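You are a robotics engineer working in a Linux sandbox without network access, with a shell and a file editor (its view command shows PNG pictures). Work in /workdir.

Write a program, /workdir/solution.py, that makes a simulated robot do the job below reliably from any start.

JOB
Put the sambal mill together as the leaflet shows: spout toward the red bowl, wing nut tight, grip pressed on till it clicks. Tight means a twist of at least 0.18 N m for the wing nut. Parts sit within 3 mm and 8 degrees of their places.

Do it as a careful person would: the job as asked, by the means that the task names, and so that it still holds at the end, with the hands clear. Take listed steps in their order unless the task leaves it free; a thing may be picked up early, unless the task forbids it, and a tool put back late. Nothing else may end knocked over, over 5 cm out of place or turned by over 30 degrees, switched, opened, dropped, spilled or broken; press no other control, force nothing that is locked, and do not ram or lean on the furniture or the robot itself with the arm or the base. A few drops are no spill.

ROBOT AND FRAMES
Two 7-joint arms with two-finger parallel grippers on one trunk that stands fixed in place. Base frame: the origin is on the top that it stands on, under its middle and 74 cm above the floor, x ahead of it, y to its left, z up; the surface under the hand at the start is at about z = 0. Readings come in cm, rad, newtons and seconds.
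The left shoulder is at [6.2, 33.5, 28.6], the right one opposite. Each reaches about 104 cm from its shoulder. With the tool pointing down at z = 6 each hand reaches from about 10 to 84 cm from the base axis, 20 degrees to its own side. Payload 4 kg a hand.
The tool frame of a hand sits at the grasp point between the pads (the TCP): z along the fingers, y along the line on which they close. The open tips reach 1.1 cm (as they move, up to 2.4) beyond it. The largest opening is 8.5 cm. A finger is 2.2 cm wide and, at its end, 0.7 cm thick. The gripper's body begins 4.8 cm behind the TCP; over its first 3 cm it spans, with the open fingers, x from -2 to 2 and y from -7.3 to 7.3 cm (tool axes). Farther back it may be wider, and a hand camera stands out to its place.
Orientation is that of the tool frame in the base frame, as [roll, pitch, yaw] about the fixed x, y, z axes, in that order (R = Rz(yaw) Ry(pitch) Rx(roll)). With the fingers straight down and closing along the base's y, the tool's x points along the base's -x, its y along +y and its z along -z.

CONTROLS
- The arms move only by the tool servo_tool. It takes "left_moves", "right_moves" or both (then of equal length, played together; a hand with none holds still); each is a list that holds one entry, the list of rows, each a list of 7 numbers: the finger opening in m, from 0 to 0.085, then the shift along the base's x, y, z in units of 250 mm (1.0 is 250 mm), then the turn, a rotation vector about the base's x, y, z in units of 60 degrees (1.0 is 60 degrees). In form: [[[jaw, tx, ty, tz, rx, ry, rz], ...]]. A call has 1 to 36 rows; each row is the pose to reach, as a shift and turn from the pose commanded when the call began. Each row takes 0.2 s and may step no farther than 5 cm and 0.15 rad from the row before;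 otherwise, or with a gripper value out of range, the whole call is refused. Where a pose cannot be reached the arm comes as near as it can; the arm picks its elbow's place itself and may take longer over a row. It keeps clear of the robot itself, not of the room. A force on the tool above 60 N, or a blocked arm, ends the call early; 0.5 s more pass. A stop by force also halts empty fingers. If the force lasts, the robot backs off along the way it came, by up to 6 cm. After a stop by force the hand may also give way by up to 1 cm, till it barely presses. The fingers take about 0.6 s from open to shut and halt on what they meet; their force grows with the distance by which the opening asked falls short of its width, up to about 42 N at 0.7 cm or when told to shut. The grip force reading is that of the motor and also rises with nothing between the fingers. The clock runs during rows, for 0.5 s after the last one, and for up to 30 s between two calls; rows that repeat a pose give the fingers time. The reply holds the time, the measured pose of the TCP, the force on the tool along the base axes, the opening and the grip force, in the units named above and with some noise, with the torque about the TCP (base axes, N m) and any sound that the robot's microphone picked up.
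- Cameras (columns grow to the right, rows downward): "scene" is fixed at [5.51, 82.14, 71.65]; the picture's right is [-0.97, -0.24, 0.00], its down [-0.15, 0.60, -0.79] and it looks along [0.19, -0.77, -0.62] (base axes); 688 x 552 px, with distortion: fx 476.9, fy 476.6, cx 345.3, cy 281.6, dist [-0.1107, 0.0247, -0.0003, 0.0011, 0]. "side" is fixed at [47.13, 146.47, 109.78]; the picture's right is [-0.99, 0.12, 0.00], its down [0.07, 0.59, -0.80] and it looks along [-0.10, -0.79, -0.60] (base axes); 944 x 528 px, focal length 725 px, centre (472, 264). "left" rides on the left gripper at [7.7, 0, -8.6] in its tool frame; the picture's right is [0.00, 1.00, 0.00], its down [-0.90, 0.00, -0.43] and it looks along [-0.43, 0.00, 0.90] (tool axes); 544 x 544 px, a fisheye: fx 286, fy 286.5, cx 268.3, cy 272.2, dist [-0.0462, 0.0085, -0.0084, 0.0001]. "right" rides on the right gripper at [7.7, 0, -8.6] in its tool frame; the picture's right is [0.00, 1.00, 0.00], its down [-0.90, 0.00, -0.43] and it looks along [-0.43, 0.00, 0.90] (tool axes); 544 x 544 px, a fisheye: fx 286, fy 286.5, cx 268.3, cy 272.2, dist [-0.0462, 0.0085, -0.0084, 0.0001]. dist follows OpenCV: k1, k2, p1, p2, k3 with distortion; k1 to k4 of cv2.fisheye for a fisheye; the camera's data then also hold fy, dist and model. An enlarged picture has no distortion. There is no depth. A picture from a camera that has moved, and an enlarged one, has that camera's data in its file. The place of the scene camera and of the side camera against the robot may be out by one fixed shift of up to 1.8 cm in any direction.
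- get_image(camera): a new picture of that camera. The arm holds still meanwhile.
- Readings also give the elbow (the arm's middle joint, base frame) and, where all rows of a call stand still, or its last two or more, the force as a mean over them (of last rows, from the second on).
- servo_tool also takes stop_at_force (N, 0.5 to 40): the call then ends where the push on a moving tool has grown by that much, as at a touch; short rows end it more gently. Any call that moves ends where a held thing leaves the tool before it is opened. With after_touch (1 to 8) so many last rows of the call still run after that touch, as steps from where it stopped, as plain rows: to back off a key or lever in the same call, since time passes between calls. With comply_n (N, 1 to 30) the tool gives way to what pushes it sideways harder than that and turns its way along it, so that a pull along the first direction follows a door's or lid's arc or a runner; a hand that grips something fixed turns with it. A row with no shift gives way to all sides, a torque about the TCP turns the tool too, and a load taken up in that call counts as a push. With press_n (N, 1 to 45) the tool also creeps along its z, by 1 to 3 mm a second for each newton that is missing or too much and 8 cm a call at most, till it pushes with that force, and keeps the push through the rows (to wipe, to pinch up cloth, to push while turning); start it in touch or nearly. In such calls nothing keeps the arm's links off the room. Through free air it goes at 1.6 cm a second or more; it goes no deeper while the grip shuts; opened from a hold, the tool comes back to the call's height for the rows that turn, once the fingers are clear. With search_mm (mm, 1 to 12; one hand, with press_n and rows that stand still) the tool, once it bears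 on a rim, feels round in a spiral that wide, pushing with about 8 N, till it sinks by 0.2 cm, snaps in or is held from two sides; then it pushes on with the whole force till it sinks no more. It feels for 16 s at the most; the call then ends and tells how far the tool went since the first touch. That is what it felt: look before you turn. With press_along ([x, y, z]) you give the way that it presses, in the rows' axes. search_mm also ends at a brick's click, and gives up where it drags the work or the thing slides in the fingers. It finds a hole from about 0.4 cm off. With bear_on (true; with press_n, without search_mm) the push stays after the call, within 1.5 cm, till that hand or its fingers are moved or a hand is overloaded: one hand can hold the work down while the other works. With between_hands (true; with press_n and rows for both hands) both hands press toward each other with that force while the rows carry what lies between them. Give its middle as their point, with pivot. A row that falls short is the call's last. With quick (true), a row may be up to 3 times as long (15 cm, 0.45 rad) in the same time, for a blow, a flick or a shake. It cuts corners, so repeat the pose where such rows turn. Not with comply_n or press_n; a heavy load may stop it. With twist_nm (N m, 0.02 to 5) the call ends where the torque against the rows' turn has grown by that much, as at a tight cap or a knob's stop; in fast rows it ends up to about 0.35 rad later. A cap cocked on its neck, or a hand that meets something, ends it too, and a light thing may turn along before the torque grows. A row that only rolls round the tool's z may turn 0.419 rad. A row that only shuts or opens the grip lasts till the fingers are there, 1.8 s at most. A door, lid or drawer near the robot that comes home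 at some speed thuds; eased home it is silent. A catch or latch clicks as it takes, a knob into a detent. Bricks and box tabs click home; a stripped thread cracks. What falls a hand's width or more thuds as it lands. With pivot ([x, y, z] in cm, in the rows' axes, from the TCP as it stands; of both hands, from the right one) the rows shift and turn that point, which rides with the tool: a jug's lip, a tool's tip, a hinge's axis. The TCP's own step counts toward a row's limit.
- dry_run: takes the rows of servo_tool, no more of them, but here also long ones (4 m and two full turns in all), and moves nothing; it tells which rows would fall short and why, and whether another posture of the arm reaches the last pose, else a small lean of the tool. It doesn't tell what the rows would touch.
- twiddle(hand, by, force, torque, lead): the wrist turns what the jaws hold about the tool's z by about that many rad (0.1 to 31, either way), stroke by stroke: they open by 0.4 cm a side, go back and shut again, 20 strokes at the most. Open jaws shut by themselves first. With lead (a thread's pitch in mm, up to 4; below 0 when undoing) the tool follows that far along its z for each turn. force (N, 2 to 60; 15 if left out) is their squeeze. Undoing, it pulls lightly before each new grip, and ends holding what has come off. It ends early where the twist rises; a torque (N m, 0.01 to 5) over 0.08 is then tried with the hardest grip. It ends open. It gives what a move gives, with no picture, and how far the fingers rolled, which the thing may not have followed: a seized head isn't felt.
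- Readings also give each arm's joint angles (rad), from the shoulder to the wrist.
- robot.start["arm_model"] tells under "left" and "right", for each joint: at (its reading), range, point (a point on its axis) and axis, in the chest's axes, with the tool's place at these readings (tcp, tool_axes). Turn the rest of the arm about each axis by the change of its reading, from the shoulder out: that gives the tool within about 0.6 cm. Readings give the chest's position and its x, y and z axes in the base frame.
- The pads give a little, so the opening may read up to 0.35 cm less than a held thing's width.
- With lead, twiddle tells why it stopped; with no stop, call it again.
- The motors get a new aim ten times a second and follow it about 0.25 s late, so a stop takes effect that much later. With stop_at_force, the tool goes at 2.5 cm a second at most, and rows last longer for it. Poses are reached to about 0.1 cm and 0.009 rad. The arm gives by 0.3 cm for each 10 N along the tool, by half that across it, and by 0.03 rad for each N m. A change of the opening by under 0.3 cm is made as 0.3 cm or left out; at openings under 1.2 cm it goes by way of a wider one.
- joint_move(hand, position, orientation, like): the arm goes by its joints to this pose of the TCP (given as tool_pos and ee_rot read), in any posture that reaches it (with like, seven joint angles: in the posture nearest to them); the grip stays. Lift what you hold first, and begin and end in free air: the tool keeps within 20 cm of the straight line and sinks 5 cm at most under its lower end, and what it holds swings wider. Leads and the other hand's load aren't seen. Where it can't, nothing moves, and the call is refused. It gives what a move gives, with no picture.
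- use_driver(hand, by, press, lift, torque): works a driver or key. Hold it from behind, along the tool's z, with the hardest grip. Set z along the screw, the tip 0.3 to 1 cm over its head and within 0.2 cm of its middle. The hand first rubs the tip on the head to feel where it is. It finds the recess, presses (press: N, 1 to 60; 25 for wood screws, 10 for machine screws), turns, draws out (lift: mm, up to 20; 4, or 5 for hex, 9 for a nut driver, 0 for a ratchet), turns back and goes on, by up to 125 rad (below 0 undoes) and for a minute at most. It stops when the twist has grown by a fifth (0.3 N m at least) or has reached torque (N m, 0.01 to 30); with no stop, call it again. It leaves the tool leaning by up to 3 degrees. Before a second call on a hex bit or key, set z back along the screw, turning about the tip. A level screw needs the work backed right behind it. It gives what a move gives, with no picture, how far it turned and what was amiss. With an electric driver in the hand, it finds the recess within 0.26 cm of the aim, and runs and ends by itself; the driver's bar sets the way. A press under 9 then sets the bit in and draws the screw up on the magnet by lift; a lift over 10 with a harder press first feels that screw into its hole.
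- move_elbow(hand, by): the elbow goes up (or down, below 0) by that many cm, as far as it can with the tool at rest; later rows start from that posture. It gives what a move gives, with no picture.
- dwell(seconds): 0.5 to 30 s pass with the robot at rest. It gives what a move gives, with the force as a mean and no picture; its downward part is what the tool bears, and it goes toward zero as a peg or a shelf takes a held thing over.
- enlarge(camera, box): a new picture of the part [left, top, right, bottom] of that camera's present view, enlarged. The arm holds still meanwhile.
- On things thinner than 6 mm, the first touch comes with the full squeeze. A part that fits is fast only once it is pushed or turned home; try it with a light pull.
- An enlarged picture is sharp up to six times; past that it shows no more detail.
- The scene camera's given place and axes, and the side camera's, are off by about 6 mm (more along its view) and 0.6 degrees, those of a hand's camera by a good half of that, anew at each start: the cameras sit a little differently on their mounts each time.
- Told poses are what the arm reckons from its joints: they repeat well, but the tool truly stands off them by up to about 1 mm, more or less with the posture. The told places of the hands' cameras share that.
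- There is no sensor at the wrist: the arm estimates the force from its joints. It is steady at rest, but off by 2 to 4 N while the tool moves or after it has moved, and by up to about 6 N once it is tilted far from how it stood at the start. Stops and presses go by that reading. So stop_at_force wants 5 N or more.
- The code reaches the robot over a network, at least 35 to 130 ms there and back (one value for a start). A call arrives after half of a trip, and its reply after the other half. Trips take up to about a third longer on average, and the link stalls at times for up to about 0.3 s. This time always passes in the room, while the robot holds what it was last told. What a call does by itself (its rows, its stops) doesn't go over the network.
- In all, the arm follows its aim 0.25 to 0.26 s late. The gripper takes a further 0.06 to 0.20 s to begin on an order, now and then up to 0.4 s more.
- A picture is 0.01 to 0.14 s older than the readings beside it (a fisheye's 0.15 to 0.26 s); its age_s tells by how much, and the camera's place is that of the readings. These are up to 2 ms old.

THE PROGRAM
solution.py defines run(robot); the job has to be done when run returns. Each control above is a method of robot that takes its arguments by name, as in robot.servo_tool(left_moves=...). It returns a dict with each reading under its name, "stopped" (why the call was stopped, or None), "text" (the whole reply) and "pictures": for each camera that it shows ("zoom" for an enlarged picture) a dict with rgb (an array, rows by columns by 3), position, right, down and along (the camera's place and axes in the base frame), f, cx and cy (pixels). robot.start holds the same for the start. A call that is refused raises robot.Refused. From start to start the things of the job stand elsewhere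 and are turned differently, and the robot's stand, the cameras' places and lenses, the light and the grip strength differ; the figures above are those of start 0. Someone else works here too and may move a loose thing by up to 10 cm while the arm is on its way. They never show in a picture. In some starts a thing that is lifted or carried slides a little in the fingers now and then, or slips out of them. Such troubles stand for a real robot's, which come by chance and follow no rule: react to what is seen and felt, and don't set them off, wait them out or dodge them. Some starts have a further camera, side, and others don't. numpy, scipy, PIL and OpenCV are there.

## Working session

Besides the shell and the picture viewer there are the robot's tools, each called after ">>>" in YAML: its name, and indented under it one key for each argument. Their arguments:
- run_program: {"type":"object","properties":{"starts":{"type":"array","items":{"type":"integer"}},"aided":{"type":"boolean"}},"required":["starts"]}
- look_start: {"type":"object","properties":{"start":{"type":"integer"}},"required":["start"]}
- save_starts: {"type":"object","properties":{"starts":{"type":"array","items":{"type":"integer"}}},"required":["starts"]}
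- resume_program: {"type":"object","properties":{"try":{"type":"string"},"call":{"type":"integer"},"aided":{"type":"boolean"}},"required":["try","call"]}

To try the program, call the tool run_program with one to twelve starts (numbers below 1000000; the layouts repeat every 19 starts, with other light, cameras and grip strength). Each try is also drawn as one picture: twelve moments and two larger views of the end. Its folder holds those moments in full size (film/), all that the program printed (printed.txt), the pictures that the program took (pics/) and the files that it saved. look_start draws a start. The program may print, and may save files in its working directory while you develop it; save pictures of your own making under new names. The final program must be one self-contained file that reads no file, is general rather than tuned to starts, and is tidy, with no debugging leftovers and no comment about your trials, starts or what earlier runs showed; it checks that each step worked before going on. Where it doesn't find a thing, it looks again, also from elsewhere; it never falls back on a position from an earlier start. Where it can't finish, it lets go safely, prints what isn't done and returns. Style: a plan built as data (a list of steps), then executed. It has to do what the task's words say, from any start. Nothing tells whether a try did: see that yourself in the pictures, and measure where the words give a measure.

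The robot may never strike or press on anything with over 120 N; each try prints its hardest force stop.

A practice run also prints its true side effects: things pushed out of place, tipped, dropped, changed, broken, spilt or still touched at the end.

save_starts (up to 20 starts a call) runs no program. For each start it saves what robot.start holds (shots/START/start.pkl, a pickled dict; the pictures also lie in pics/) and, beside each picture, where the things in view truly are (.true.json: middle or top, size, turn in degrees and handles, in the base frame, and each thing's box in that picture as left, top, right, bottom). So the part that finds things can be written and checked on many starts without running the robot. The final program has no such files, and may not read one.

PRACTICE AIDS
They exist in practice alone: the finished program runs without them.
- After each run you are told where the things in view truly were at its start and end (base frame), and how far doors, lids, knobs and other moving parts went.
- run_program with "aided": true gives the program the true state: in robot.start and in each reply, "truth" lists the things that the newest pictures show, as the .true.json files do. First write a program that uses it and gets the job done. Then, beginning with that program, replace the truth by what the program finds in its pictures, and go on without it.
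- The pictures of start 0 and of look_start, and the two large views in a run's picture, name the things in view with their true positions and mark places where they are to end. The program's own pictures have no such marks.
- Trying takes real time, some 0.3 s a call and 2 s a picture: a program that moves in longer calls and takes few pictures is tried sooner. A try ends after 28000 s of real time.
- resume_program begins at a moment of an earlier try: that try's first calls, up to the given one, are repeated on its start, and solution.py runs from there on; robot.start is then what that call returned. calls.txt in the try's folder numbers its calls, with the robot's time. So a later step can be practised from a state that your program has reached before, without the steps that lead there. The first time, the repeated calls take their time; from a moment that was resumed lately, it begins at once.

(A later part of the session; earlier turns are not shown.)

View /workdir/pics/m_left_0.png

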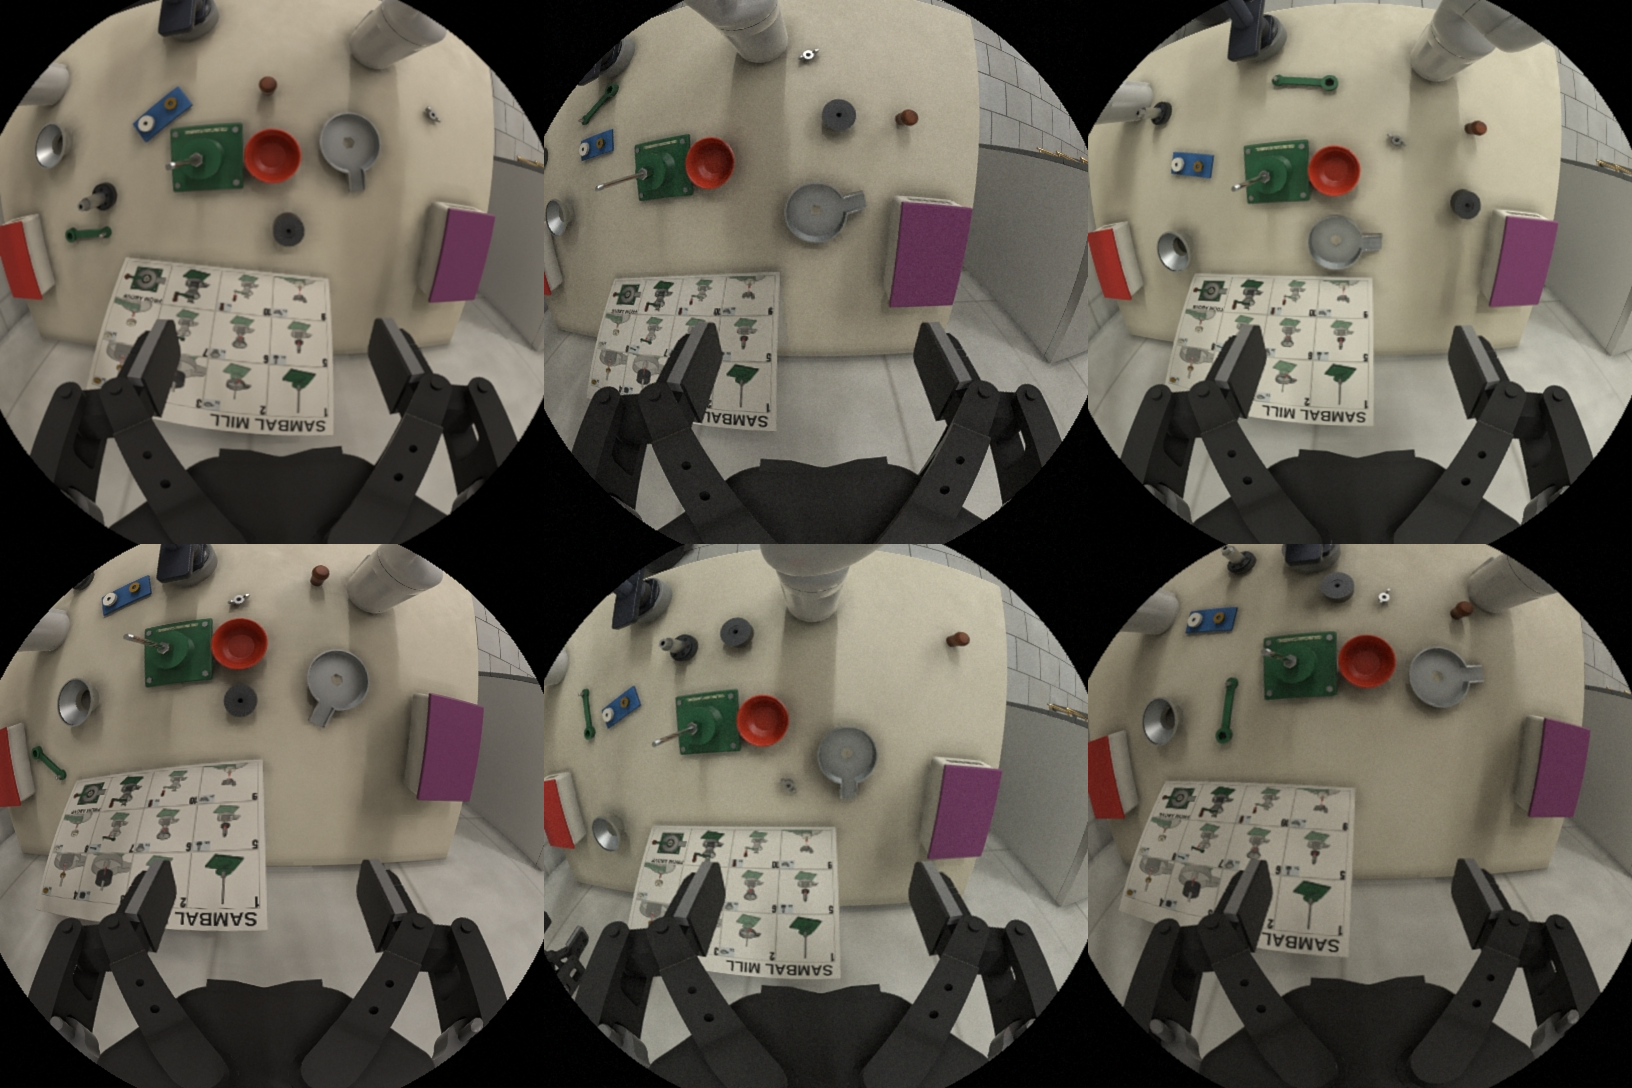

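View /workdir/pics/m_scene_0.png

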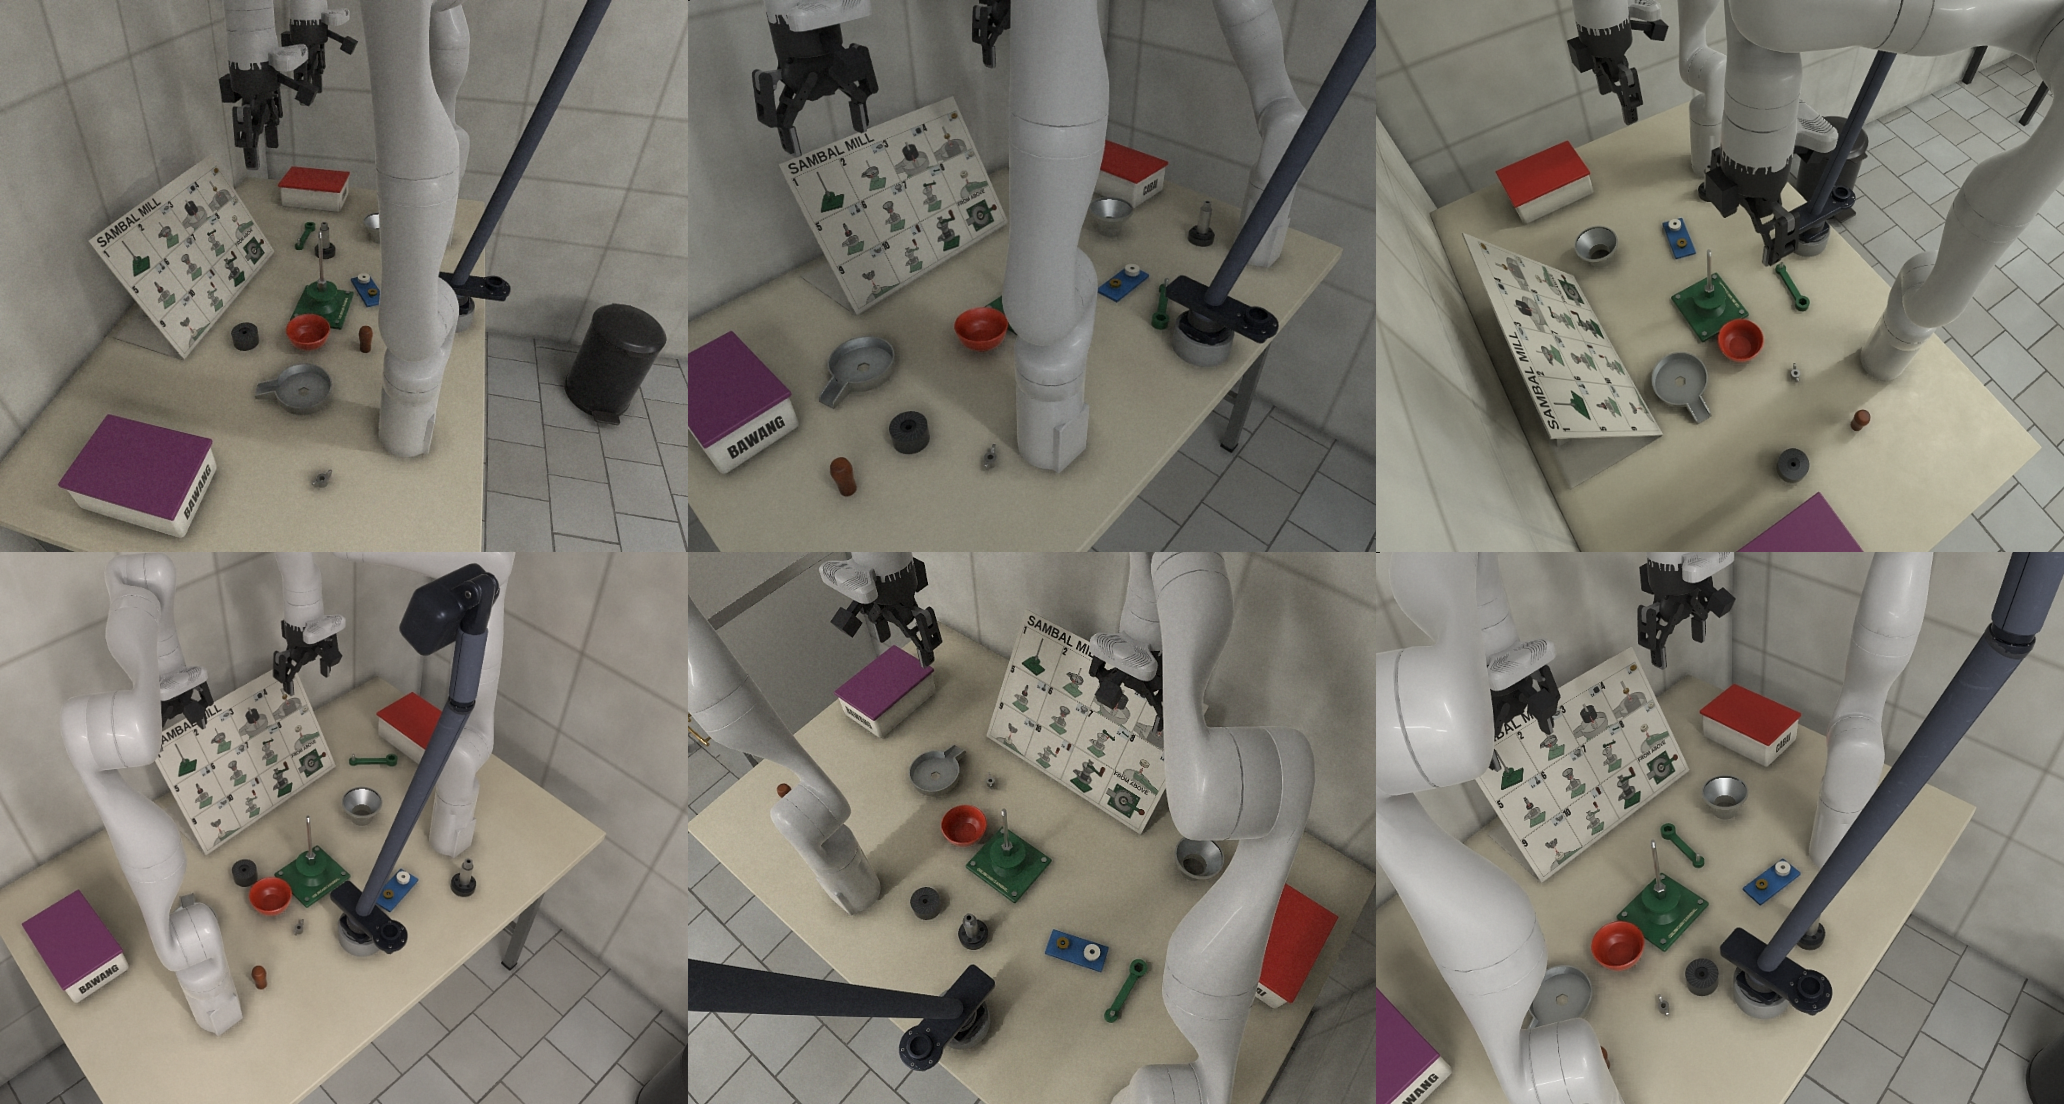

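```bash
cd /workdir; cat > solution.py <<'EOF'
import numpy as np, pickle, time
from PIL import Image
def run(robot):
    print([a for a in dir(robot) if not a.startswith('_')])
    r = robot.enlarge(camera='scene', box=[80,90,330,320])
    print(r['text'])
    for k,p in r['pictures'].items(): print(k,{a:(b if a!='rgb' else b.shape) for a,b in p.items()})
    r = robot.enlarge(camera='left', box=[60,260,250,440])
    print(r['text'])
    for k,p in r['pictures'].items(): print(k,{a:(b if a!='rgb' else b.shape) for a,b in p.items()})
    r = robot.enlarge(camera='left', box=[80,120,170,210])
    for k,p in r['pictures'].items(): print(k,{a:(b if a!='rgb' else b.shape) for a,b in p.items()})
    r = robot.servo_tool(left_moves=[[[0.085,0,0,0.05,0,0,0]]])
    print(r['text'], r.keys(), r['pictures'].keys())
    r = robot.get_image(camera='right')
    print(r['text'], r.keys(), r['pictures'].keys())
    r = robot.dry_run(left_moves=[[[0.085,0,0,-1,0,0,0]]])
    print(r)
    r = robot.dry_run(left_moves=[[[0.085,4,0,-1,0,0,0]]])
    print(r)
    r = robot.dwell(seconds=0.5)
    print(r)
EOF
```

```text
(no output)
```

>>> run_program:
  starts: [1]
  aided: true

```text
start 1: the program ran to its end; ended at 2 s after 8 calls; force stops 0; side effects: none; picture: runs/002_start1/film.png
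truly, at the start (base frame, cm): spouted pan middle [38.4, 44.5, 1.2], turned -75.0 degrees; lower burr middle [21.5, 46.3, 1.5], turned 98.0 degrees; brass spacer middle [20.4, -2.6, 1.9], turned -90.0 degrees; upper burr middle [17.3, -30.0, 4.7], turned 86.0 degrees; hopper middle [34.4, -19.6, 2.9], turned 39.0 degrees; crank middle [10.9, -4.7, 1.5], turned -63.0 degrees; nylon washer middle [20.5, -8.2, 2.1], turned -90.0 degrees; wing nut middle [9.8, 41.2, 1.0], turned -63.0 degrees; crank grip middle [21.1, 57.8, 2.9], turned 84.0 degrees; leaflet middle [61.6, 15.1, 13.3], turned -87.0 degrees
truly, at the end (base frame, cm): spouted pan middle [38.4, 44.5, 1.2], turned -75.0 degrees; lower burr middle [21.5, 46.3, 1.5], turned 98.0 degrees; brass spacer middle [20.4, -2.6, 1.9], turned -90.0 degrees; upper burr middle [17.3, -30.0, 4.7], turned 86.0 degrees; hopper middle [34.4, -19.6, 2.9], turned 39.0 degrees; crank middle [10.9, -4.7, 1.5], turned -63.0 degrees; nylon washer middle [20.5, -8.2, 2.1], turned -90.0 degrees; wing nut middle [9.8, 41.2, 1.0], turned -63.0 degrees; crank grip middle [21.1, 57.8, 2.9], turned 84.0 degrees; leaflet middle [61.6, 15.1, 13.3], turned -87.0 degrees
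ist_force: [-0.2, -0.6, -0.1]\nright_mean force: [-0.09, -0.54, -0.11]\nright_moment: [0.08, -0.03, 0.0]\nright_width: 8.5\nright_finger_force: 0.0\nright_joint angles: [0.665, 0.506, -0.017, 0.871, 0.01, 1.765, 2.463]\nright_elbow: [22.4, -20.8, 65.39]\nchest position: [-0.01, -0.01, 28.57]\nchest axes: [[1.0, 0.0, 0.0], [0.0, 1.0, 0.0], [0.0, 0.0, 1.0]]', 'clock': 2.4, 'left_tool_pos': [34.26, 42.1, 44.1], 'left_ee_rot': [-3.141, 0.0, 3.14], 'left_wrist_force': [-2.9, -0.4, -1.3], 'left_mean force': [-2.9, -0.41, -1.27], 'left_moment': [0.23, -0.51, 0.04], 'left_width': 8.5, 'left_finger_force': 0.1, 'left_joint angles': [-0.347, -0.033, -0.03, 1.463, -0.002, 1.712, -2.822], 'left_elbow': [4.51, 33.02, 70.57], 'right_tool_pos': [45.99, -0.95, 40.51], 'right_ee_rot': [3.141, 0.002, 3.142], 'right_wrist_force': [-0.2, -0.6, -0.1], 'right_mean force': [-0.09, -0.54, -0.11], 'right_moment': [0.08, -0.03, 0.0], 'right_width': 8.5, 'right_finger_force': 0.0, 'right_joint angles': [0.665, 0.506, -0.017, 0.871, 0.01, 1.765, 2.463], 'right_elbow': [22.4, -20.8, 65.39], 'chest position': [-0.01, -0.01, 28.57], 'chest axes': [[1.0, 0.0, 0.0], [0.0, 1.0, 0.0], [0.0, 0.0, 1.0]], 'truth': [{'name': 'spouted pan', 'centre': [38.4, 44.5, 1.2], 'size': [14.5, 10.6, 2.4], 'yaw': -75.0, 'tilt': 0, 'foot_top_z': [0.0, 2.4]}, {'name': 'lower burr', 'centre': [21.5, 46.3, 1.5], 'size': [5.7, 5.7, 3.0], 'yaw': 98.0, 'tilt': 0, 'foot_top_z': [0.0, 3.0]}, {'name': 'brass spacer', 'centre': [20.4, -2.6, 1.9], 'size': [2.3, 2.3, 0.6], 'yaw': -90.0, 'tilt': 0, 'foot_top_z': [1.6, 2.2]}, {'name': 'upper burr', 'centre': [17.3, -30.0, 4.7], 'size': [5.7, 5.7, 9.4], 'yaw': 86.0, 'tilt': 0, 'foot_top_z': [0.0, 9.4]}, {'name': 'hopper', 'centre': [34.4, -19.6, 2.9], 'size': [9.6, 9.6, 5.8], 'yaw': 39.0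, 'tilt': 0, 'foot_top_z': [0.0, 5.8]}, {'name': 'crank', 'centre': [10.9, -4.7, 1.5], 'size': [12.4, 2.9, 3.0], 'yaw': -63.0, 'tilt': 0, 'foot_top_z': [0.0, 3.0]}, {'name': 'nylon washer', 'centre': [20.5, -8.2, 2.1], 'size': [3.0, 3.0, 0.9], 'yaw': -90.0, 'tilt': 0, 'foot_top_z': [1.6, 2.5]}, {'name': 'wing nut', 'centre': [9.8, 41.2, 1.0], 'size': [4.0, 1.9, 2.1], 'yaw': -63.0, 'tilt': 0, 'foot_top_z': [0.0, 2.1]}, {'name': 'crank grip', 'centre': [21.1, 57.8, 2.9], 'size': [3.0, 3.0, 5.8], 'yaw': 84.0, 'tilt': 0, 'foot_top_z': [0.0, 5.8]}, {'name': 'leaflet', 'centre': [61.6, 15.1, 13.3], 'size': [42.0, 19.3, 26.5], 'yaw': -87.0, 'tilt': 0, 'foot_top_z': [0.0, 26.5]}], 'pictures': {}}
```

```bash
cd /workdir; ls -R runs; cut -c1-900 runs/002_start1/printed.txt | grep -v "^left_\|^right_\|^chest"; cat runs/002_start1/calls.txt
```

```text
runs:
002_start1

runs/002_start1:
calls.txt
film
film.png
pics
printed.txt
solution.py

runs/002_start1/film:
00_0s.png
01_0s.png
02_0s.png
03_0s.png
04_0s.png
05_0s.png
06_2s.png
07_2s.png
08_2s.png
09_2s.png
10_2s.png
11_2s.png

runs/002_start1/pics:
000_left.json
000_left.png
000_right.json
000_right.png
000_scene.json
000_scene.png
000_side.json
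000_side.png
001_zoom.json
001_zoom.png
002_zoom.json
002_zoom.png
003_zoom.json
003_zoom.png
005_right.json
005_right.png
['Refused', 'start']
2.30 times; it has an f, cx and cy of its own
zoom {'position': array([-30.  ,  75.21,  70.74]), 'right': array([-0.7346, -0.6785,  0.    ]), 'down': array([-0.412 ,  0.4462, -0.7945]), 'along': array([ 0.539 , -0.5836, -0.6073]), 'f': 1373.6, 'cx': 678.1, 'cy': 457.0, 'age_s': 0.107, 'rgb': (548, 688, 3)}
1.74 times; it has an f, cx and cy of its own
zoom {'position': array([26.71, 42.11, 51.41]), 'right': array([0.0025, 1.    , 0.0011]), 'down': array([ 0.9033, -0.0027,  0.4289]), 'along': array([ 4.289e-01, -1.000e-04, -9.033e-01]), 'f': 498.5, 'cx': 575.8, 'cy': 53.7, 'age_s': 0.213, 'rgb': (544, 544, 3)}
zoom {'position': array([26.71, 42.11, 51.41]), 'right': array([0.0025, 1.    , 0.0011]), 'down': array([ 0.9033, -0.0027,  0.4289]), 'along': array([ 0.4289, -0.    , -0.9033]), 'f': 960.3, 'cx': 896.4, 'cy': 745.0, 'age_s': 0.227, 'rgb': (544, 544, 3)}
clock: 1.1
left joints allow a turn about the tool's z of: [5.76, -0.175]
taken dict_keys(['stopped', 'text', 'taken', 'truth', 'pictures']) dict_keys(['right'])
{'stopped': None, 'text': 'every row is in reach', 'every row is in reach': '', 'truth': [{'name': 'spouted pan', 'centre': [38.4, 44.5, 1.2], 'size': [14.5, 10.6, 2.4], 'yaw': -75.0, 'tilt': 0, 'foot_top_z': [0.0, 2.4]}, {'name': 'lower burr', 'centre': [21.5, 46.3, 1.5], 'size': [5.7, 5.7, 3.0], 'yaw': 98.0, 'tilt': 0, 'foot_top_z': [0.0, 3.0]}, {'name': 'brass spacer', 'centre': [20.4, -2.6, 1.9], 'size': [2.3, 2.3, 0.6], 'yaw': -90.0, 'tilt': 0, 'foot_top_z': [1.6, 2.2]}, {'name': 'upper burr', 'centre': [17.3, -30.0, 4.7], 'size': [5.7, 5.7, 9.4], 'yaw': 86.0, 'tilt': 0, 'foot_top_z': [0.0, 9.4]}, {'name': 'hopper',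 'centre': [34.4, -19.6, 2.9], 'size': [9.6, 9.6, 5.8], 'yaw': 39.0, 'tilt': 0, 'foot_top_z': [0.0, 5.8]}, {'name': 'crank', 'centre': [10.9, -4.7, 1.5], 'size': [12.4, 2.9, 3.0], 'yaw': -63.0, 'tilt': 0, 'foot_top_z': [0.0, 3.0]}, {'name': 'nylon washer', 'centre': [20.5
{'stopped': None, 'text': 'left hand would fall short: row 1 (row 1: joint 6 at its end (1 is at the shoulder); short by 68.1 cm and 0.0 rad; no clear posture reaches the last pose from here)', 'left hand would fall short': 'row 1 (row 1: joint 6 at its end (1 is at the shoulder); short by 68.1 cm and 0.0 rad; no clear posture reaches the last pose from here)', 'truth': [{'name': 'spouted pan', 'centre': [38.4, 44.5, 1.2], 'size': [14.5, 10.6, 2.4], 'yaw': -75.0, 'tilt': 0, 'foot_top_z': [0.0, 2.4]}, {'name': 'lower burr', 'centre': [21.5, 46.3, 1.5], 'size': [5.7, 5.7, 3.0], 'yaw': 98.0, 'tilt': 0, 'foot_top_z': [0.0, 3.0]}, {'name': 'brass spacer', 'centre': [20.4, -2.6, 1.9], 'size': [2.3, 2.3, 0.6], 'yaw': -90.0, 'tilt': 0, 'foot_top_z': [1.6, 2.2]}, {'name': 'upper burr', 'centre': [17.3, -30.0, 4.7], 'size': [5.7, 5.7, 9.4], 'yaw': 86.0, 'tilt': 0, 'foot_top_z': [0.0, 9.4]}, {'name
{'stopped': None, 'text': 'clock: 2.4\nleft_tool_pos: [34.26, 42.1, 44.1]\nleft_ee_rot: [-3.141, 0.0, 3.14]\nleft_wrist_force: [-2.9, -0.4, -1.3]\nleft_mean force: [-2.9, -0.41, -1.27]\nleft_moment: [0.23, -0.51, 0.04]\nleft_width: 8.5\nleft_finger_force: 0.1\nleft_joint angles: [-0.347, -0.033, -0.03, 1.463, -0.002, 1.712, -2.822]\nleft_elbow: [4.51, 33.02, 70.57]\nright_tool_pos: [45.99, -0.95, 40.51]\nright_ee_rot: [3.141, 0.002, 3.142]\nright_wrist_force: [-0.2, -0.6, -0.1]\nright_mean force: [-0.09, -0.54, -0.11]\nright_moment: [0.08, -0.03, 0.0]\nright_width: 8.5\nright_finger_force: 0.0\nright_joint angles: [0.665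, 0.506, -0.017, 0.871, 0.01, 1.765, 2.463]\nright_elbow: [22.4, -20.8, 65.39]\nchest position: [-0.01, -0.01, 28.57]\nchest axes: [[1.0, 0.0, 0.0], [0.0, 1.0, 0.0], [0.0, 0.0, 1.0]]', 'clock': 2.4, 'left_tool_pos': [34.26, 42.1, 44.1], 'left_ee_rot': [-3.141, 0.0, 3.14],
1 0.1 s enlarge
2 0.2 s enlarge
3 0.3 s enlarge
4 1.1 s servo_tool
5 1.1 s get_image
6 1.2 s dry_run
7 1.3 s dry_run
8 2.4 s dwell
```

View /workdir/runs/002_start1/pics/001_zoom.png

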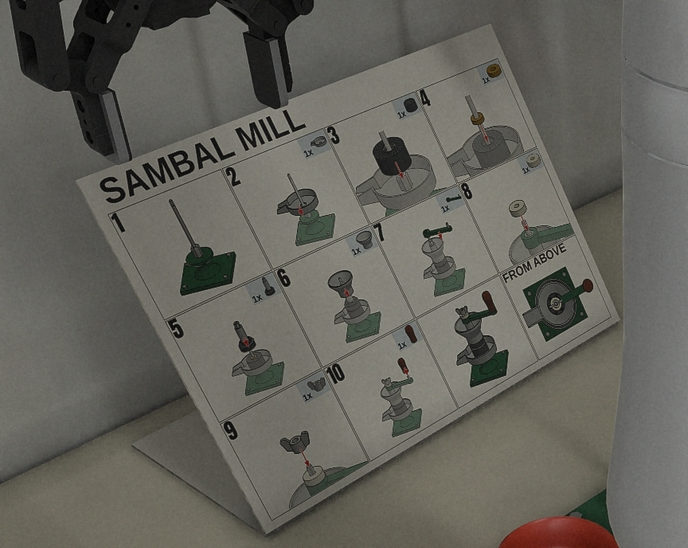

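View /workdir/runs/002_start1/pics/003_zoom.png

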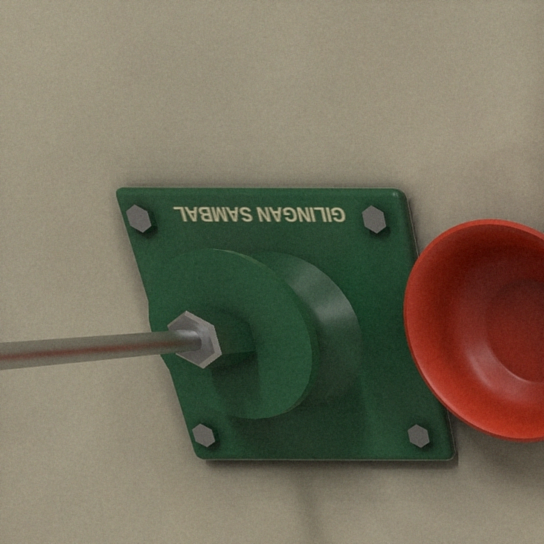

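```bash
cd /workdir; mkdir -p dev; cat > dev/lib0.py <<'EOF'
import numpy as np, pickle, time, cv2
from PIL import Image
from scipy.spatial.transform import Rotation as Rot

def rpy(r): return Rot.from_euler('xyz', r)
def down(yaw, tilt=0.0):
    """tool pointing down; tool x (camera side) points at azimuth yaw; tilt about tool y"""
    c,s=np.cos(yaw),np.sin(yaw)
    R=np.array([[c,s,0],[s,-c,0],[0,0,-1.]])
    return Rot.from_matrix(R)*Rot.from_rotvec([0,tilt,0])
def project(p, X):
    X=np.atleast_2d(np.asarray(X,float))-p['position']
    x=X@p['right']; y=X@p['down']; z=X@p['along']
    fy=p.get('fy',p['f'])
    if p.get('model')=='fisheye':
        r=np.hypot(x,y); th=np.arctan2(r,z); k=p['dist']
        td=th*(1+k[0]*th**2+k[1]*th**4+k[2]*th**6+k[3]*th**8)
        s=td/np.maximum(r,1e-9); u,v=x*s,y*s
    elif p.get('model')=='radial':
        a,b=x/z,y/z; k1,k2,p1,p2,k3=p['dist']; r2=a*a+b*b; s=1+k1*r2+k2*r2*r2+k3*r2**3
        u=a*s+2*p1*a*b+p2*(r2+2*a*a); v=b*s+p1*(r2+2*b*b)+2*p2*a*b
    else: u,v=x/z,y/z
    return np.c_[p['f']*u+p['cx'],fy*v+p['cy']]
class Bot:
    def __init__(s, robot):
        s.r=robot; s.last=dict(robot.start); s.lens={k:robot.start['pictures'][k] for k in robot.start['pictures']}
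        s.P={h:np.array(robot.start[h+'_tool_pos']) for h in('left','right')}
        s.R={h:rpy(robot.start[h+'_ee_rot']) for h in('left','right')}
        s.jaw={'left':0.085,'right':0.085}
    def upd(s,r):
        s.last.update(r); return r
    def move(s,h,P=None,R=None,jaw=None,v=4.0,w=0.14,**kw):
        P=s.P[h] if P is None else np.array(P,float); R=s.R[h] if R is None else R
        if jaw is not None: s.jaw[h]=jaw
        d=P-s.P[h]; rv=(R*s.R[h].inv()).as_rotvec()
        n=max(1,int(np.ceil(max(np.linalg.norm(d)/v,np.linalg.norm(rv)/w))))
        k=0
        while k<n:
            m=min(36,n-k)
            rows=[[s.jaw[h],*(d*(i+1)/n/25),*(rv*(i+1)/n/np.radians(60))] for i in range(m)]
            rows=[[float(x) for x in r] for r in rows]
            r=s.upd(s.r.servo_tool(**{h+'_moves':[rows]},**kw)); k+=m
            if r['stopped']:
                print('STOPPED',r['stopped']); s.sync(h); return r
        s.P[h]=P; s.R[h]=R
        e=np.array(r[h+'_tool_pos'])-P
        if np.linalg.norm(e)>0.3: print('short',h,e,r['text'])
        return r
    def sync(s,h):
        s.P[h]=np.array(s.last[h+'_tool_pos']); s.R[h]=rpy(s.last[h+'_ee_rot'])
    def cam(s,h):
        if h not in ('left','right'): return s.lens[h]
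        R=rpy(s.last[h+'_ee_rot']); P=np.array(s.last[h+'_tool_pos'])
        p=dict(s.lens[h]); p['position']=P+R.apply([7.7,0,-8.6]); p['right']=R.apply([0,1,0]); p['down']=R.apply([-.9025,0,-.4307]); p['along']=R.apply([-.4307,0,.9025])
        return p
    def zoom(s,h,X,rad):
        p=s.cam(h); X=np.array(X,float)
        pts=project(p,X+rad*np.array([p['right'],-p['right'],p['down'],-p['down']]))
        c=project(p,X)[0]; w=np.abs(pts-c).max()
        H,W=p['rgb'].shape[:2]
        box=[int(max(0,c[0]-w)),int(max(0,c[1]-w)),int(min(W,c[0]+w)),int(min(H,c[1]+w))]
        return s.r.enlarge(camera=h,box=box)['pictures']['zoom']
    def aim(s,h,X,dist,yaw,elev):
        """place the camera dist from X, at azimuth yaw from it, at elevation elev"""
        R=down(yaw,-(np.radians(64.5)-elev))
        al=R.apply([-.4307,0,.9025])
        return np.array(X)-al*dist-R.apply([7.7,0,-8.6]),R
EOF
cat > dev/p1.py <<'EOF'
def run(robot):
    b=Bot(robot)
    print(b.R['left'].as_matrix().round(2), down(np.pi).as_matrix().round(2))
    b.move('right',[30,-25,40])
    P,R=b.aim('left',[60,15,14],33,np.pi,np.radians(35))
    print(P,R.as_matrix())
    b.move('left',P,R)
    robot.get_image(camera='left')
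    for j in range(3):
        for i in range(4):
            robot.enlarge(camera='left',box=[110+i*80-12,150+j*80-12,110+i*80+92,150+j*80+92])
EOF
cat dev/lib0.py dev/p1.py > solution.py
```

```text
(no output)
```

>>> run_program:
  starts: [1]

```text
start 1: the program ran to its end; ended at 6 s after 15 calls; force stops 0; side effects: none; picture: runs/003_start1/film.png
truly, at the start (base frame, cm): spouted pan middle [38.4, 44.5, 1.2], turned -75.0 degrees; lower burr middle [21.5, 46.3, 1.5], turned 98.0 degrees; brass spacer middle [20.4, -2.6, 1.9], turned -90.0 degrees; upper burr middle [17.3, -30.0, 4.7], turned 86.0 degrees; hopper middle [34.4, -19.6, 2.9], turned 39.0 degrees; crank middle [10.9, -4.7, 1.5], turned -63.0 degrees; nylon washer middle [20.5, -8.2, 2.1], turned -90.0 degrees; wing nut middle [9.8, 41.2, 1.0], turned -63.0 degrees; crank grip middle [21.1, 57.8, 2.9], turned 84.0 degrees; leaflet middle [61.6, 15.1, 13.3], turned -87.0 degrees
truly, at the end (base frame, cm): spouted pan middle [38.4, 44.5, 1.2], turned -75.0 degrees; lower burr middle [21.5, 46.3, 1.5], turned 98.0 degrees; brass spacer middle [20.4, -2.6, 1.9], turned -90.0 degrees; upper burr middle [17.3, -30.0, 4.7], turned 86.0 degrees; hopper middle [34.4, -19.6, 2.9], turned 39.0 degrees; crank middle [10.9, -4.7, 1.5], turned -63.0 degrees; nylon washer middle [20.5, -8.2, 2.1], turned -90.0 degrees; wing nut middle [9.8, 41.2, 1.0], turned -63.0 degrees; crank grip middle [21.1, 57.8, 2.9], turned 84.0 degrees; leaflet middle [61.6, 15.1, 13.3], turned -87.0 degrees; sambal bowl middle [29.0, 24.5, 2.1], turned 180.0 degrees; sealed chilli tub middle [45.0, -37.0, 4.0], turned -90.0 degrees; peg board middle [20.5, -5.4, 1.0], turned -90.0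 degrees
[[-1.  0. -0.]
 [ 0.  1. -0.]
 [-0. -0. -1.]] [[-1.  0.  0.]
 [ 0.  1.  0.]
 [ 0.  0. -1.]]
[43.90052425 15.         29.22910564] [[-8.70355696e-01  1.22464680e-16  4.92423560e-01]
 [ 1.06587832e-16  1.00000000e+00 -6.03044937e-17]
 [-4.92423560e-01  0.00000000e+00 -8.70355696e-01]]
```

```bash
cd /workdir; cat > dev/mont.py <<'EOF'
import sys
from PIL import Image, ImageDraw
out=sys.argv[1]; cols=int(sys.argv[2]); sz=int(sys.argv[3]); fs=sys.argv[4:]
rows=(len(fs)+cols-1)//cols
W=Image.new('RGB',(cols*sz,rows*sz))
for n,f in enumerate(fs):
    im=Image.open(f).convert('RGB'); s=sz/max(im.size); im=im.resize((int(im.size[0]*s),int(im.size[1]*s)),Image.LANCZOS)
    ImageDraw.Draw(im).text((3,3),'/'.join(f.split('/')[-3:]).replace('/pics','').replace('.png','')[-30:],fill=(255,255,0))
    W.paste(im,((n%cols)*sz,(n//cols)*sz))
W.save(out)
EOF
python3 dev/mont.py pics/a.png 4 480 runs/003_start1/pics/*zoom.png; ls runs/003_start1/pics
```

```text
000_left.json
000_left.png
000_right.json
000_right.png
000_scene.json
000_scene.png
000_side.json
000_side.png
004_left.json
004_left.png
005_zoom.json
005_zoom.png
006_zoom.json
006_zoom.png
007_zoom.json
007_zoom.png
008_zoom.json
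008_zoom.png
009_zoom.json
009_zoom.png
010_zoom.json
010_zoom.png
011_zoom.json
011_zoom.png
012_zoom.json
012_zoom.png
013_zoom.json
013_zoom.png
014_zoom.json
014_zoom.png
015_zoom.json
015_zoom.png
016_zoom.json
016_zoom.png
```

View /workdir/pics/a.png

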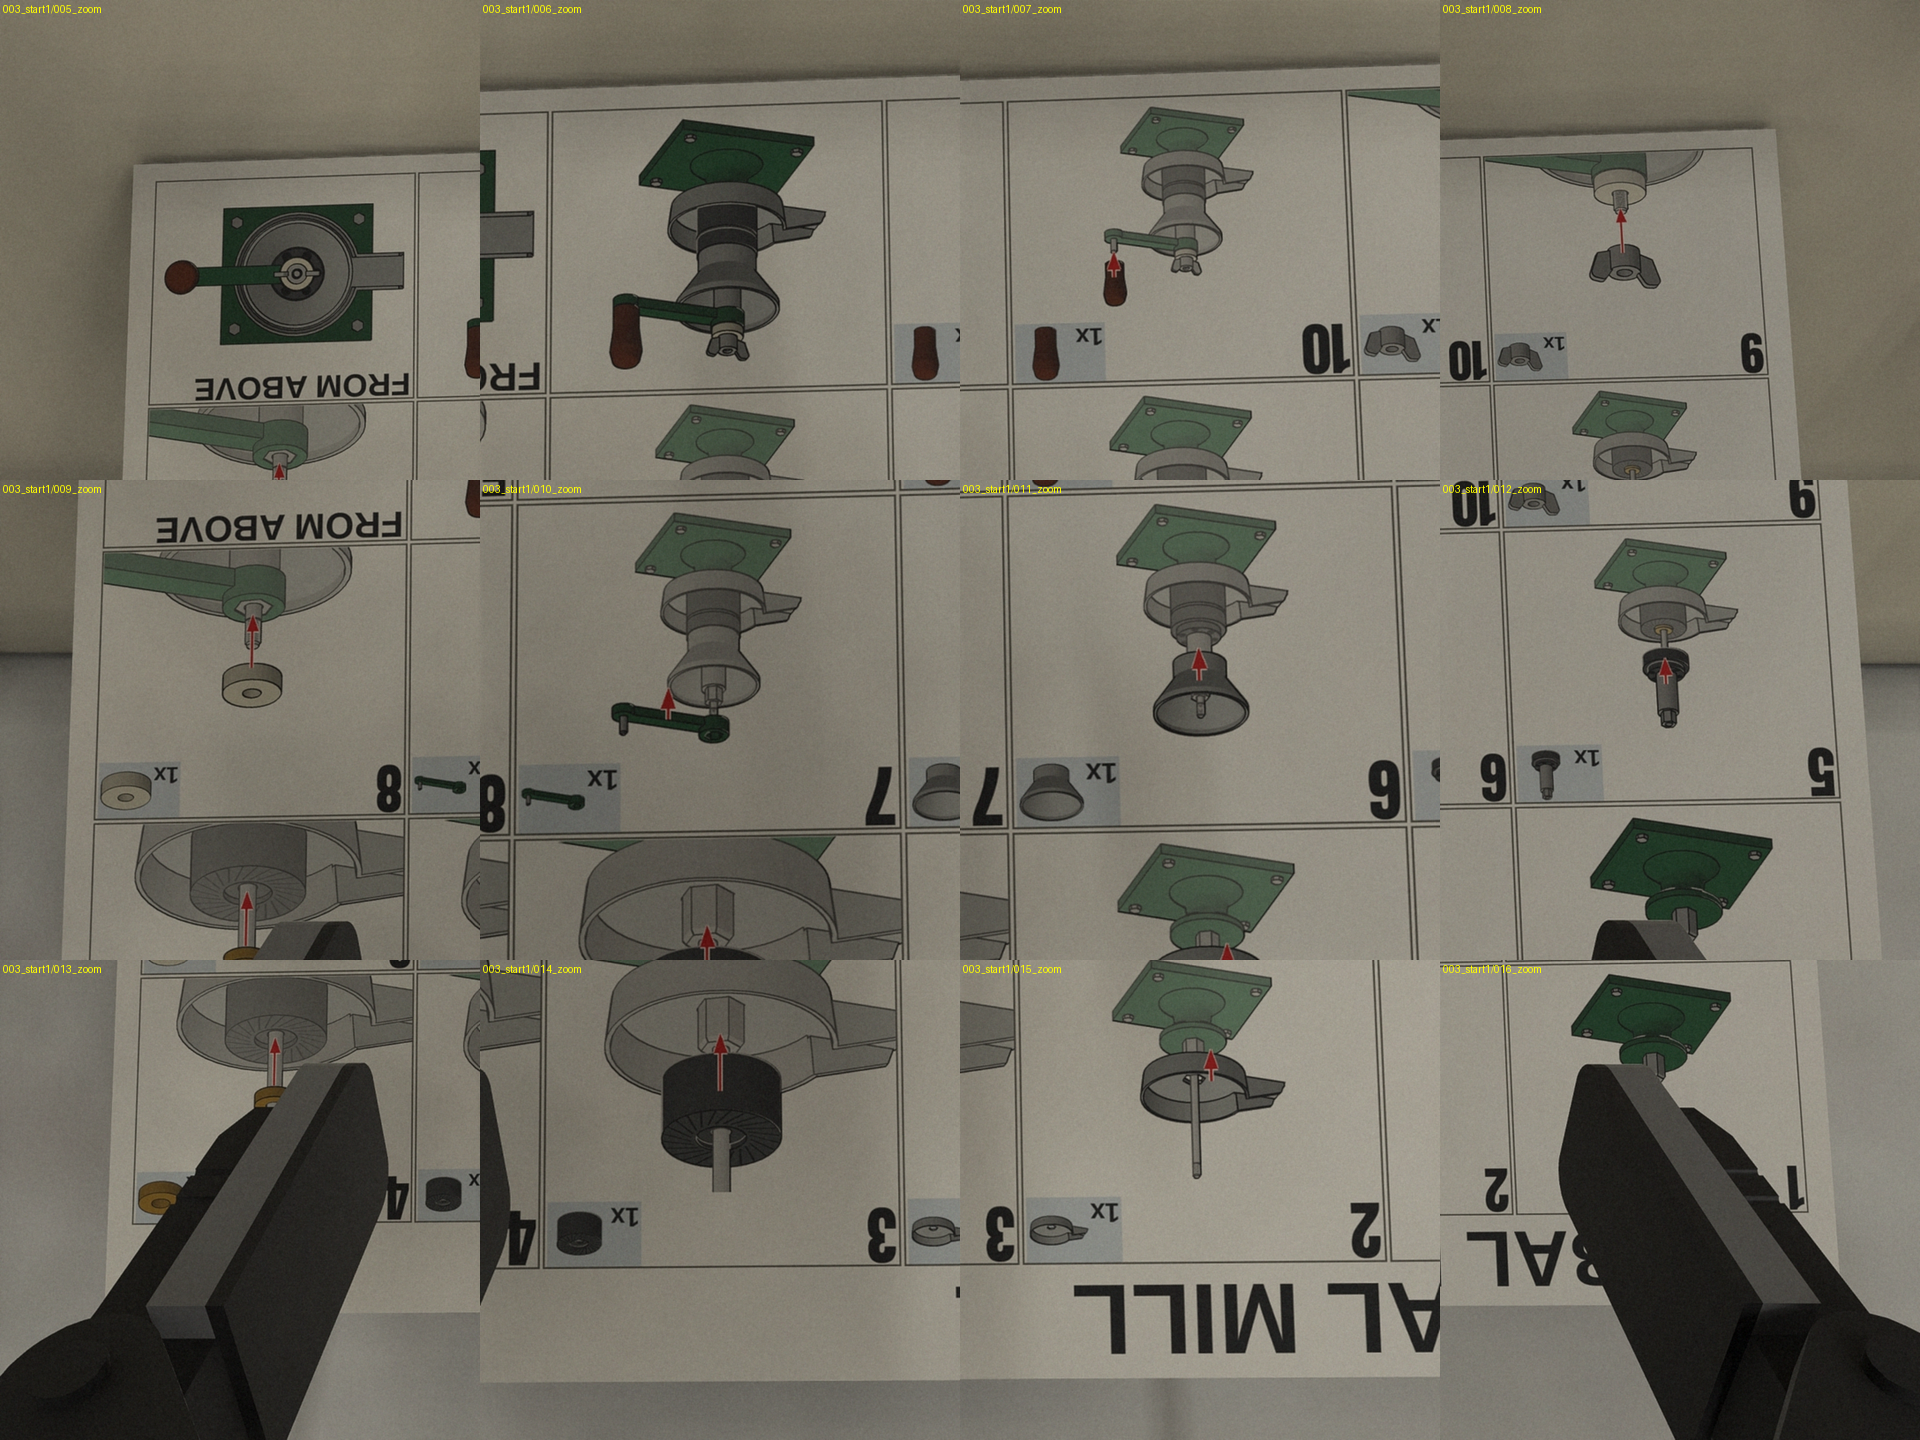

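```bash
cd /workdir; cat > dev/p2.py <<'EOF'
def run(robot):
    b=Bot(robot)
    T={t['name']:t for t in robot.start['truth']}
    out={}
    def shot(h,name,X,rad,dist,yaw,elev):
        P,R=b.aim(h,X,dist,yaw,np.radians(elev))
        b.move(h,[*b.P[h][:2],max(b.P[h][2],28)])
        b.move(h,[*P[:2],max(P[2],28)],R)
        b.move(h,P,R)
        robot.dwell(seconds=0.5)
        out[name]=b.zoom(h,X,rad)
        print(name,P.round(1))
    b.move('right',[30,-25,40])
    for n,rad in (('spouted pan',8),('lower burr',3.5),('wing nut',2.5),('crank grip',3.5)):
        X=T[n]['centre']
        shot('left',n+'_top',X,rad,24,np.pi,90)
        shot('left',n+'_side',X,rad,24,np.pi if n!='wing nut' else np.pi/2,40)
    shot('left','base_top',[29,14,10],4,30,np.pi,90)
    shot('left','base_side',[29,14,10],11,33,np.pi/2,20)
    out['base_s1']=b.zoom('left',[29,14,18],3)
    out['base_s2']=b.zoom('left',[29,14,6],4)
    b.move('left',[30,40,40],down(np.pi))
    for n,rad in (('hopper',5.5),('upper burr',5.5),('nylon washer',2.5),('brass spacer',2.5),('crank',7)):
        X=T[n]['centre']
        shot('right',n+'_top',X,rad,26,np.pi if n not in('crank',) else 1.6*np.pi,90)
        shot('right',n+'_side',X,rad,26,1.6*np.pi,35)
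    pickle.dump(out,open('views.pkl','wb'))
EOF
cat dev/lib0.py dev/p2.py > solution.py
```

```text
(no output)
```

>>> run_program:
  starts: [1]
  aided: true

```text
start 1: the program ran to its end; ended at 137 s after 104 calls; force stops 0; side effects: none; picture: runs/004_start1/film.png
truly, at the start (base frame, cm): spouted pan middle [38.4, 44.5, 1.2], turned -75.0 degrees; lower burr middle [21.5, 46.3, 1.5], turned 98.0 degrees; brass spacer middle [20.4, -2.6, 1.9], turned -90.0 degrees; upper burr middle [17.3, -30.0, 4.7], turned 86.0 degrees; hopper middle [34.4, -19.6, 2.9], turned 39.0 degrees; crank middle [10.9, -4.7, 1.5], turned -63.0 degrees; nylon washer middle [20.5, -8.2, 2.1], turned -90.0 degrees; wing nut middle [9.8, 41.2, 1.0], turned -63.0 degrees; crank grip middle [21.1, 57.8, 2.9], turned 84.0 degrees; leaflet middle [61.6, 15.1, 13.3], turned -87.0 degrees
truly, at the end (base frame, cm): spouted pan middle [38.4, 44.5, 1.2], turned -75.0 degrees; lower burr middle [21.5, 46.3, 1.5], turned 98.0 degrees; brass spacer middle [20.4, -2.6, 1.9], turned -90.0 degrees; upper burr middle [17.3, -30.0, 4.7], turned 86.0 degrees; hopper middle [34.4, -19.6, 2.9], turned 39.0 degrees; crank middle [10.9, -4.7, 1.5], turned -63.0 degrees; nylon washer middle [20.5, -8.2, 2.1], turned -90.0 degrees; wing nut middle [9.8, 41.2, 1.0], turned -63.0 degrees; crank grip middle [21.1, 57.8, 2.9], turned 84.0 degrees; peg board middle [20.5, -5.4, 1.0], turned -90.0 degrees; sealed chilli tub middle [45.0, -37.0, 4.0], turned -90.0 degrees
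tool's z of: [5.585, -2.618]
chest position: [-0.01, -0.01, 28.57]
chest axes: [[1.0, 0.0, 0.0], [0.0, 1.0, 0.0], [0.0, 0.0, 1.0]]
upper burr_top [ 20.5 -30.   19.6]
short right [-0.30212361  2.34        1.21      ] clock: 92.7
left_tool_pos: [30.04, 40.01, 48.1]
left_ee_rot: [-3.138, 0.002, -3.14]
left_wrist_force: [-1.2, 0.3, -0.8]
left_moment: [-0.08, -0.04, 0.06]
left_width: 8.5
left_finger_force: 0.1
left_joint angles: [-2.354, 0.175, -2.253, 1.393, 0.138, 1.857, -3.011]
left_elbow: [-0.0, 36.7, 70.1]
right_tool_pos: [20.24, -27.66, 29.21]
right_ee_rot: [-2.892, -0.527, 2.656]
right_wrist_force: [0.0, 2.0, -0.4]
right_moment: [-0.17, 0.15, -0.13]
right_width: 8.5
right_finger_force: 0.1
right_joint angles: [-0.88, 0.752, -1.751, 1.957, 0.237, 1.681, 1.655]
right_elbow: [23.0, -55.61, 59.7]
right joints allow a turn about the tool's z of: [5.585, -2.618]
chest position: [-0.01, -0.01, 28.57]
chest axes: [[1.0, 0.0, 0.0], [0.0, 1.0, 0.0], [0.0, 0.0, 1.0]]
STOPPED stopped in row 9 (right hand): the arm was blocked (upper arm on something outside); the commanded pose is now the measured one
STOPPED stopped in row 2 (right hand): the arm was blocked (upper arm on something outside); the commanded pose is now the measured one
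upper burr_side [ 20.5 -39.9  15.9]
nylon washer_top [23.7 -8.2 17. ]
nylon washer_side [ 23.7 -18.1  13.3]
brass spacer_top [23.6 -2.6 16.8]
brass spacer_side [ 23.6 -12.5  13.1]
crank_top [ 9.9 -1.6 16.4]
short right [ 0.08717652 -0.01272289  8.47475868] clock: 135.3
left_tool_pos: [30.04, 40.01, 48.1]
left_ee_rot: [-3.138, 0.002, -3.14]
left_wrist_force: [-0.9, -1.2, 0.1]
left_moment: [0.2, -0.02, -0.04]
left_width: 8.5
left_finger_force: 0.1
left_joint angles: [-2.351, 0.176, -2.251, 1.393, 0.14, 1.855, -3.012]
left_elbow: [-0.0, 36.81, 70.08]
right_tool_pos: [14.19, -14.57, 21.19]
right_ee_rot: [3.14, 0.51, -1.255]
right_wrist_force: [-2.2, 0.7, 2.0]
right_moment: [-0.18, -0.26, -0.16]
right_width: 8.5
right_finger_force: 0.1
right_joint angles: [-0.625, 1.08, -2.34, 2.529, 0.799, 1.042, 2.908]
right_elbow: [34.98, -55.91, 48.81]
right hand out of reach, approached as far as the arm can: row 2 (row 2: joint 4 at its end (1 is at the shoulder); short by 0.9 cm and 0.0 rad)
right joints allow a turn about the tool's z of: [6.283, -0.349]
chest position: [-0.01, -0.01, 28.57]
chest axes: [[1.0, 0.0, 0.0], [0.0, 1.0, 0.0], [0.0, 0.0, 1.0]]
hardest press of base, trunk or arm so far: 86 N
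stops so far: 2
crank_side [ 14.1 -14.6  12.7]
```

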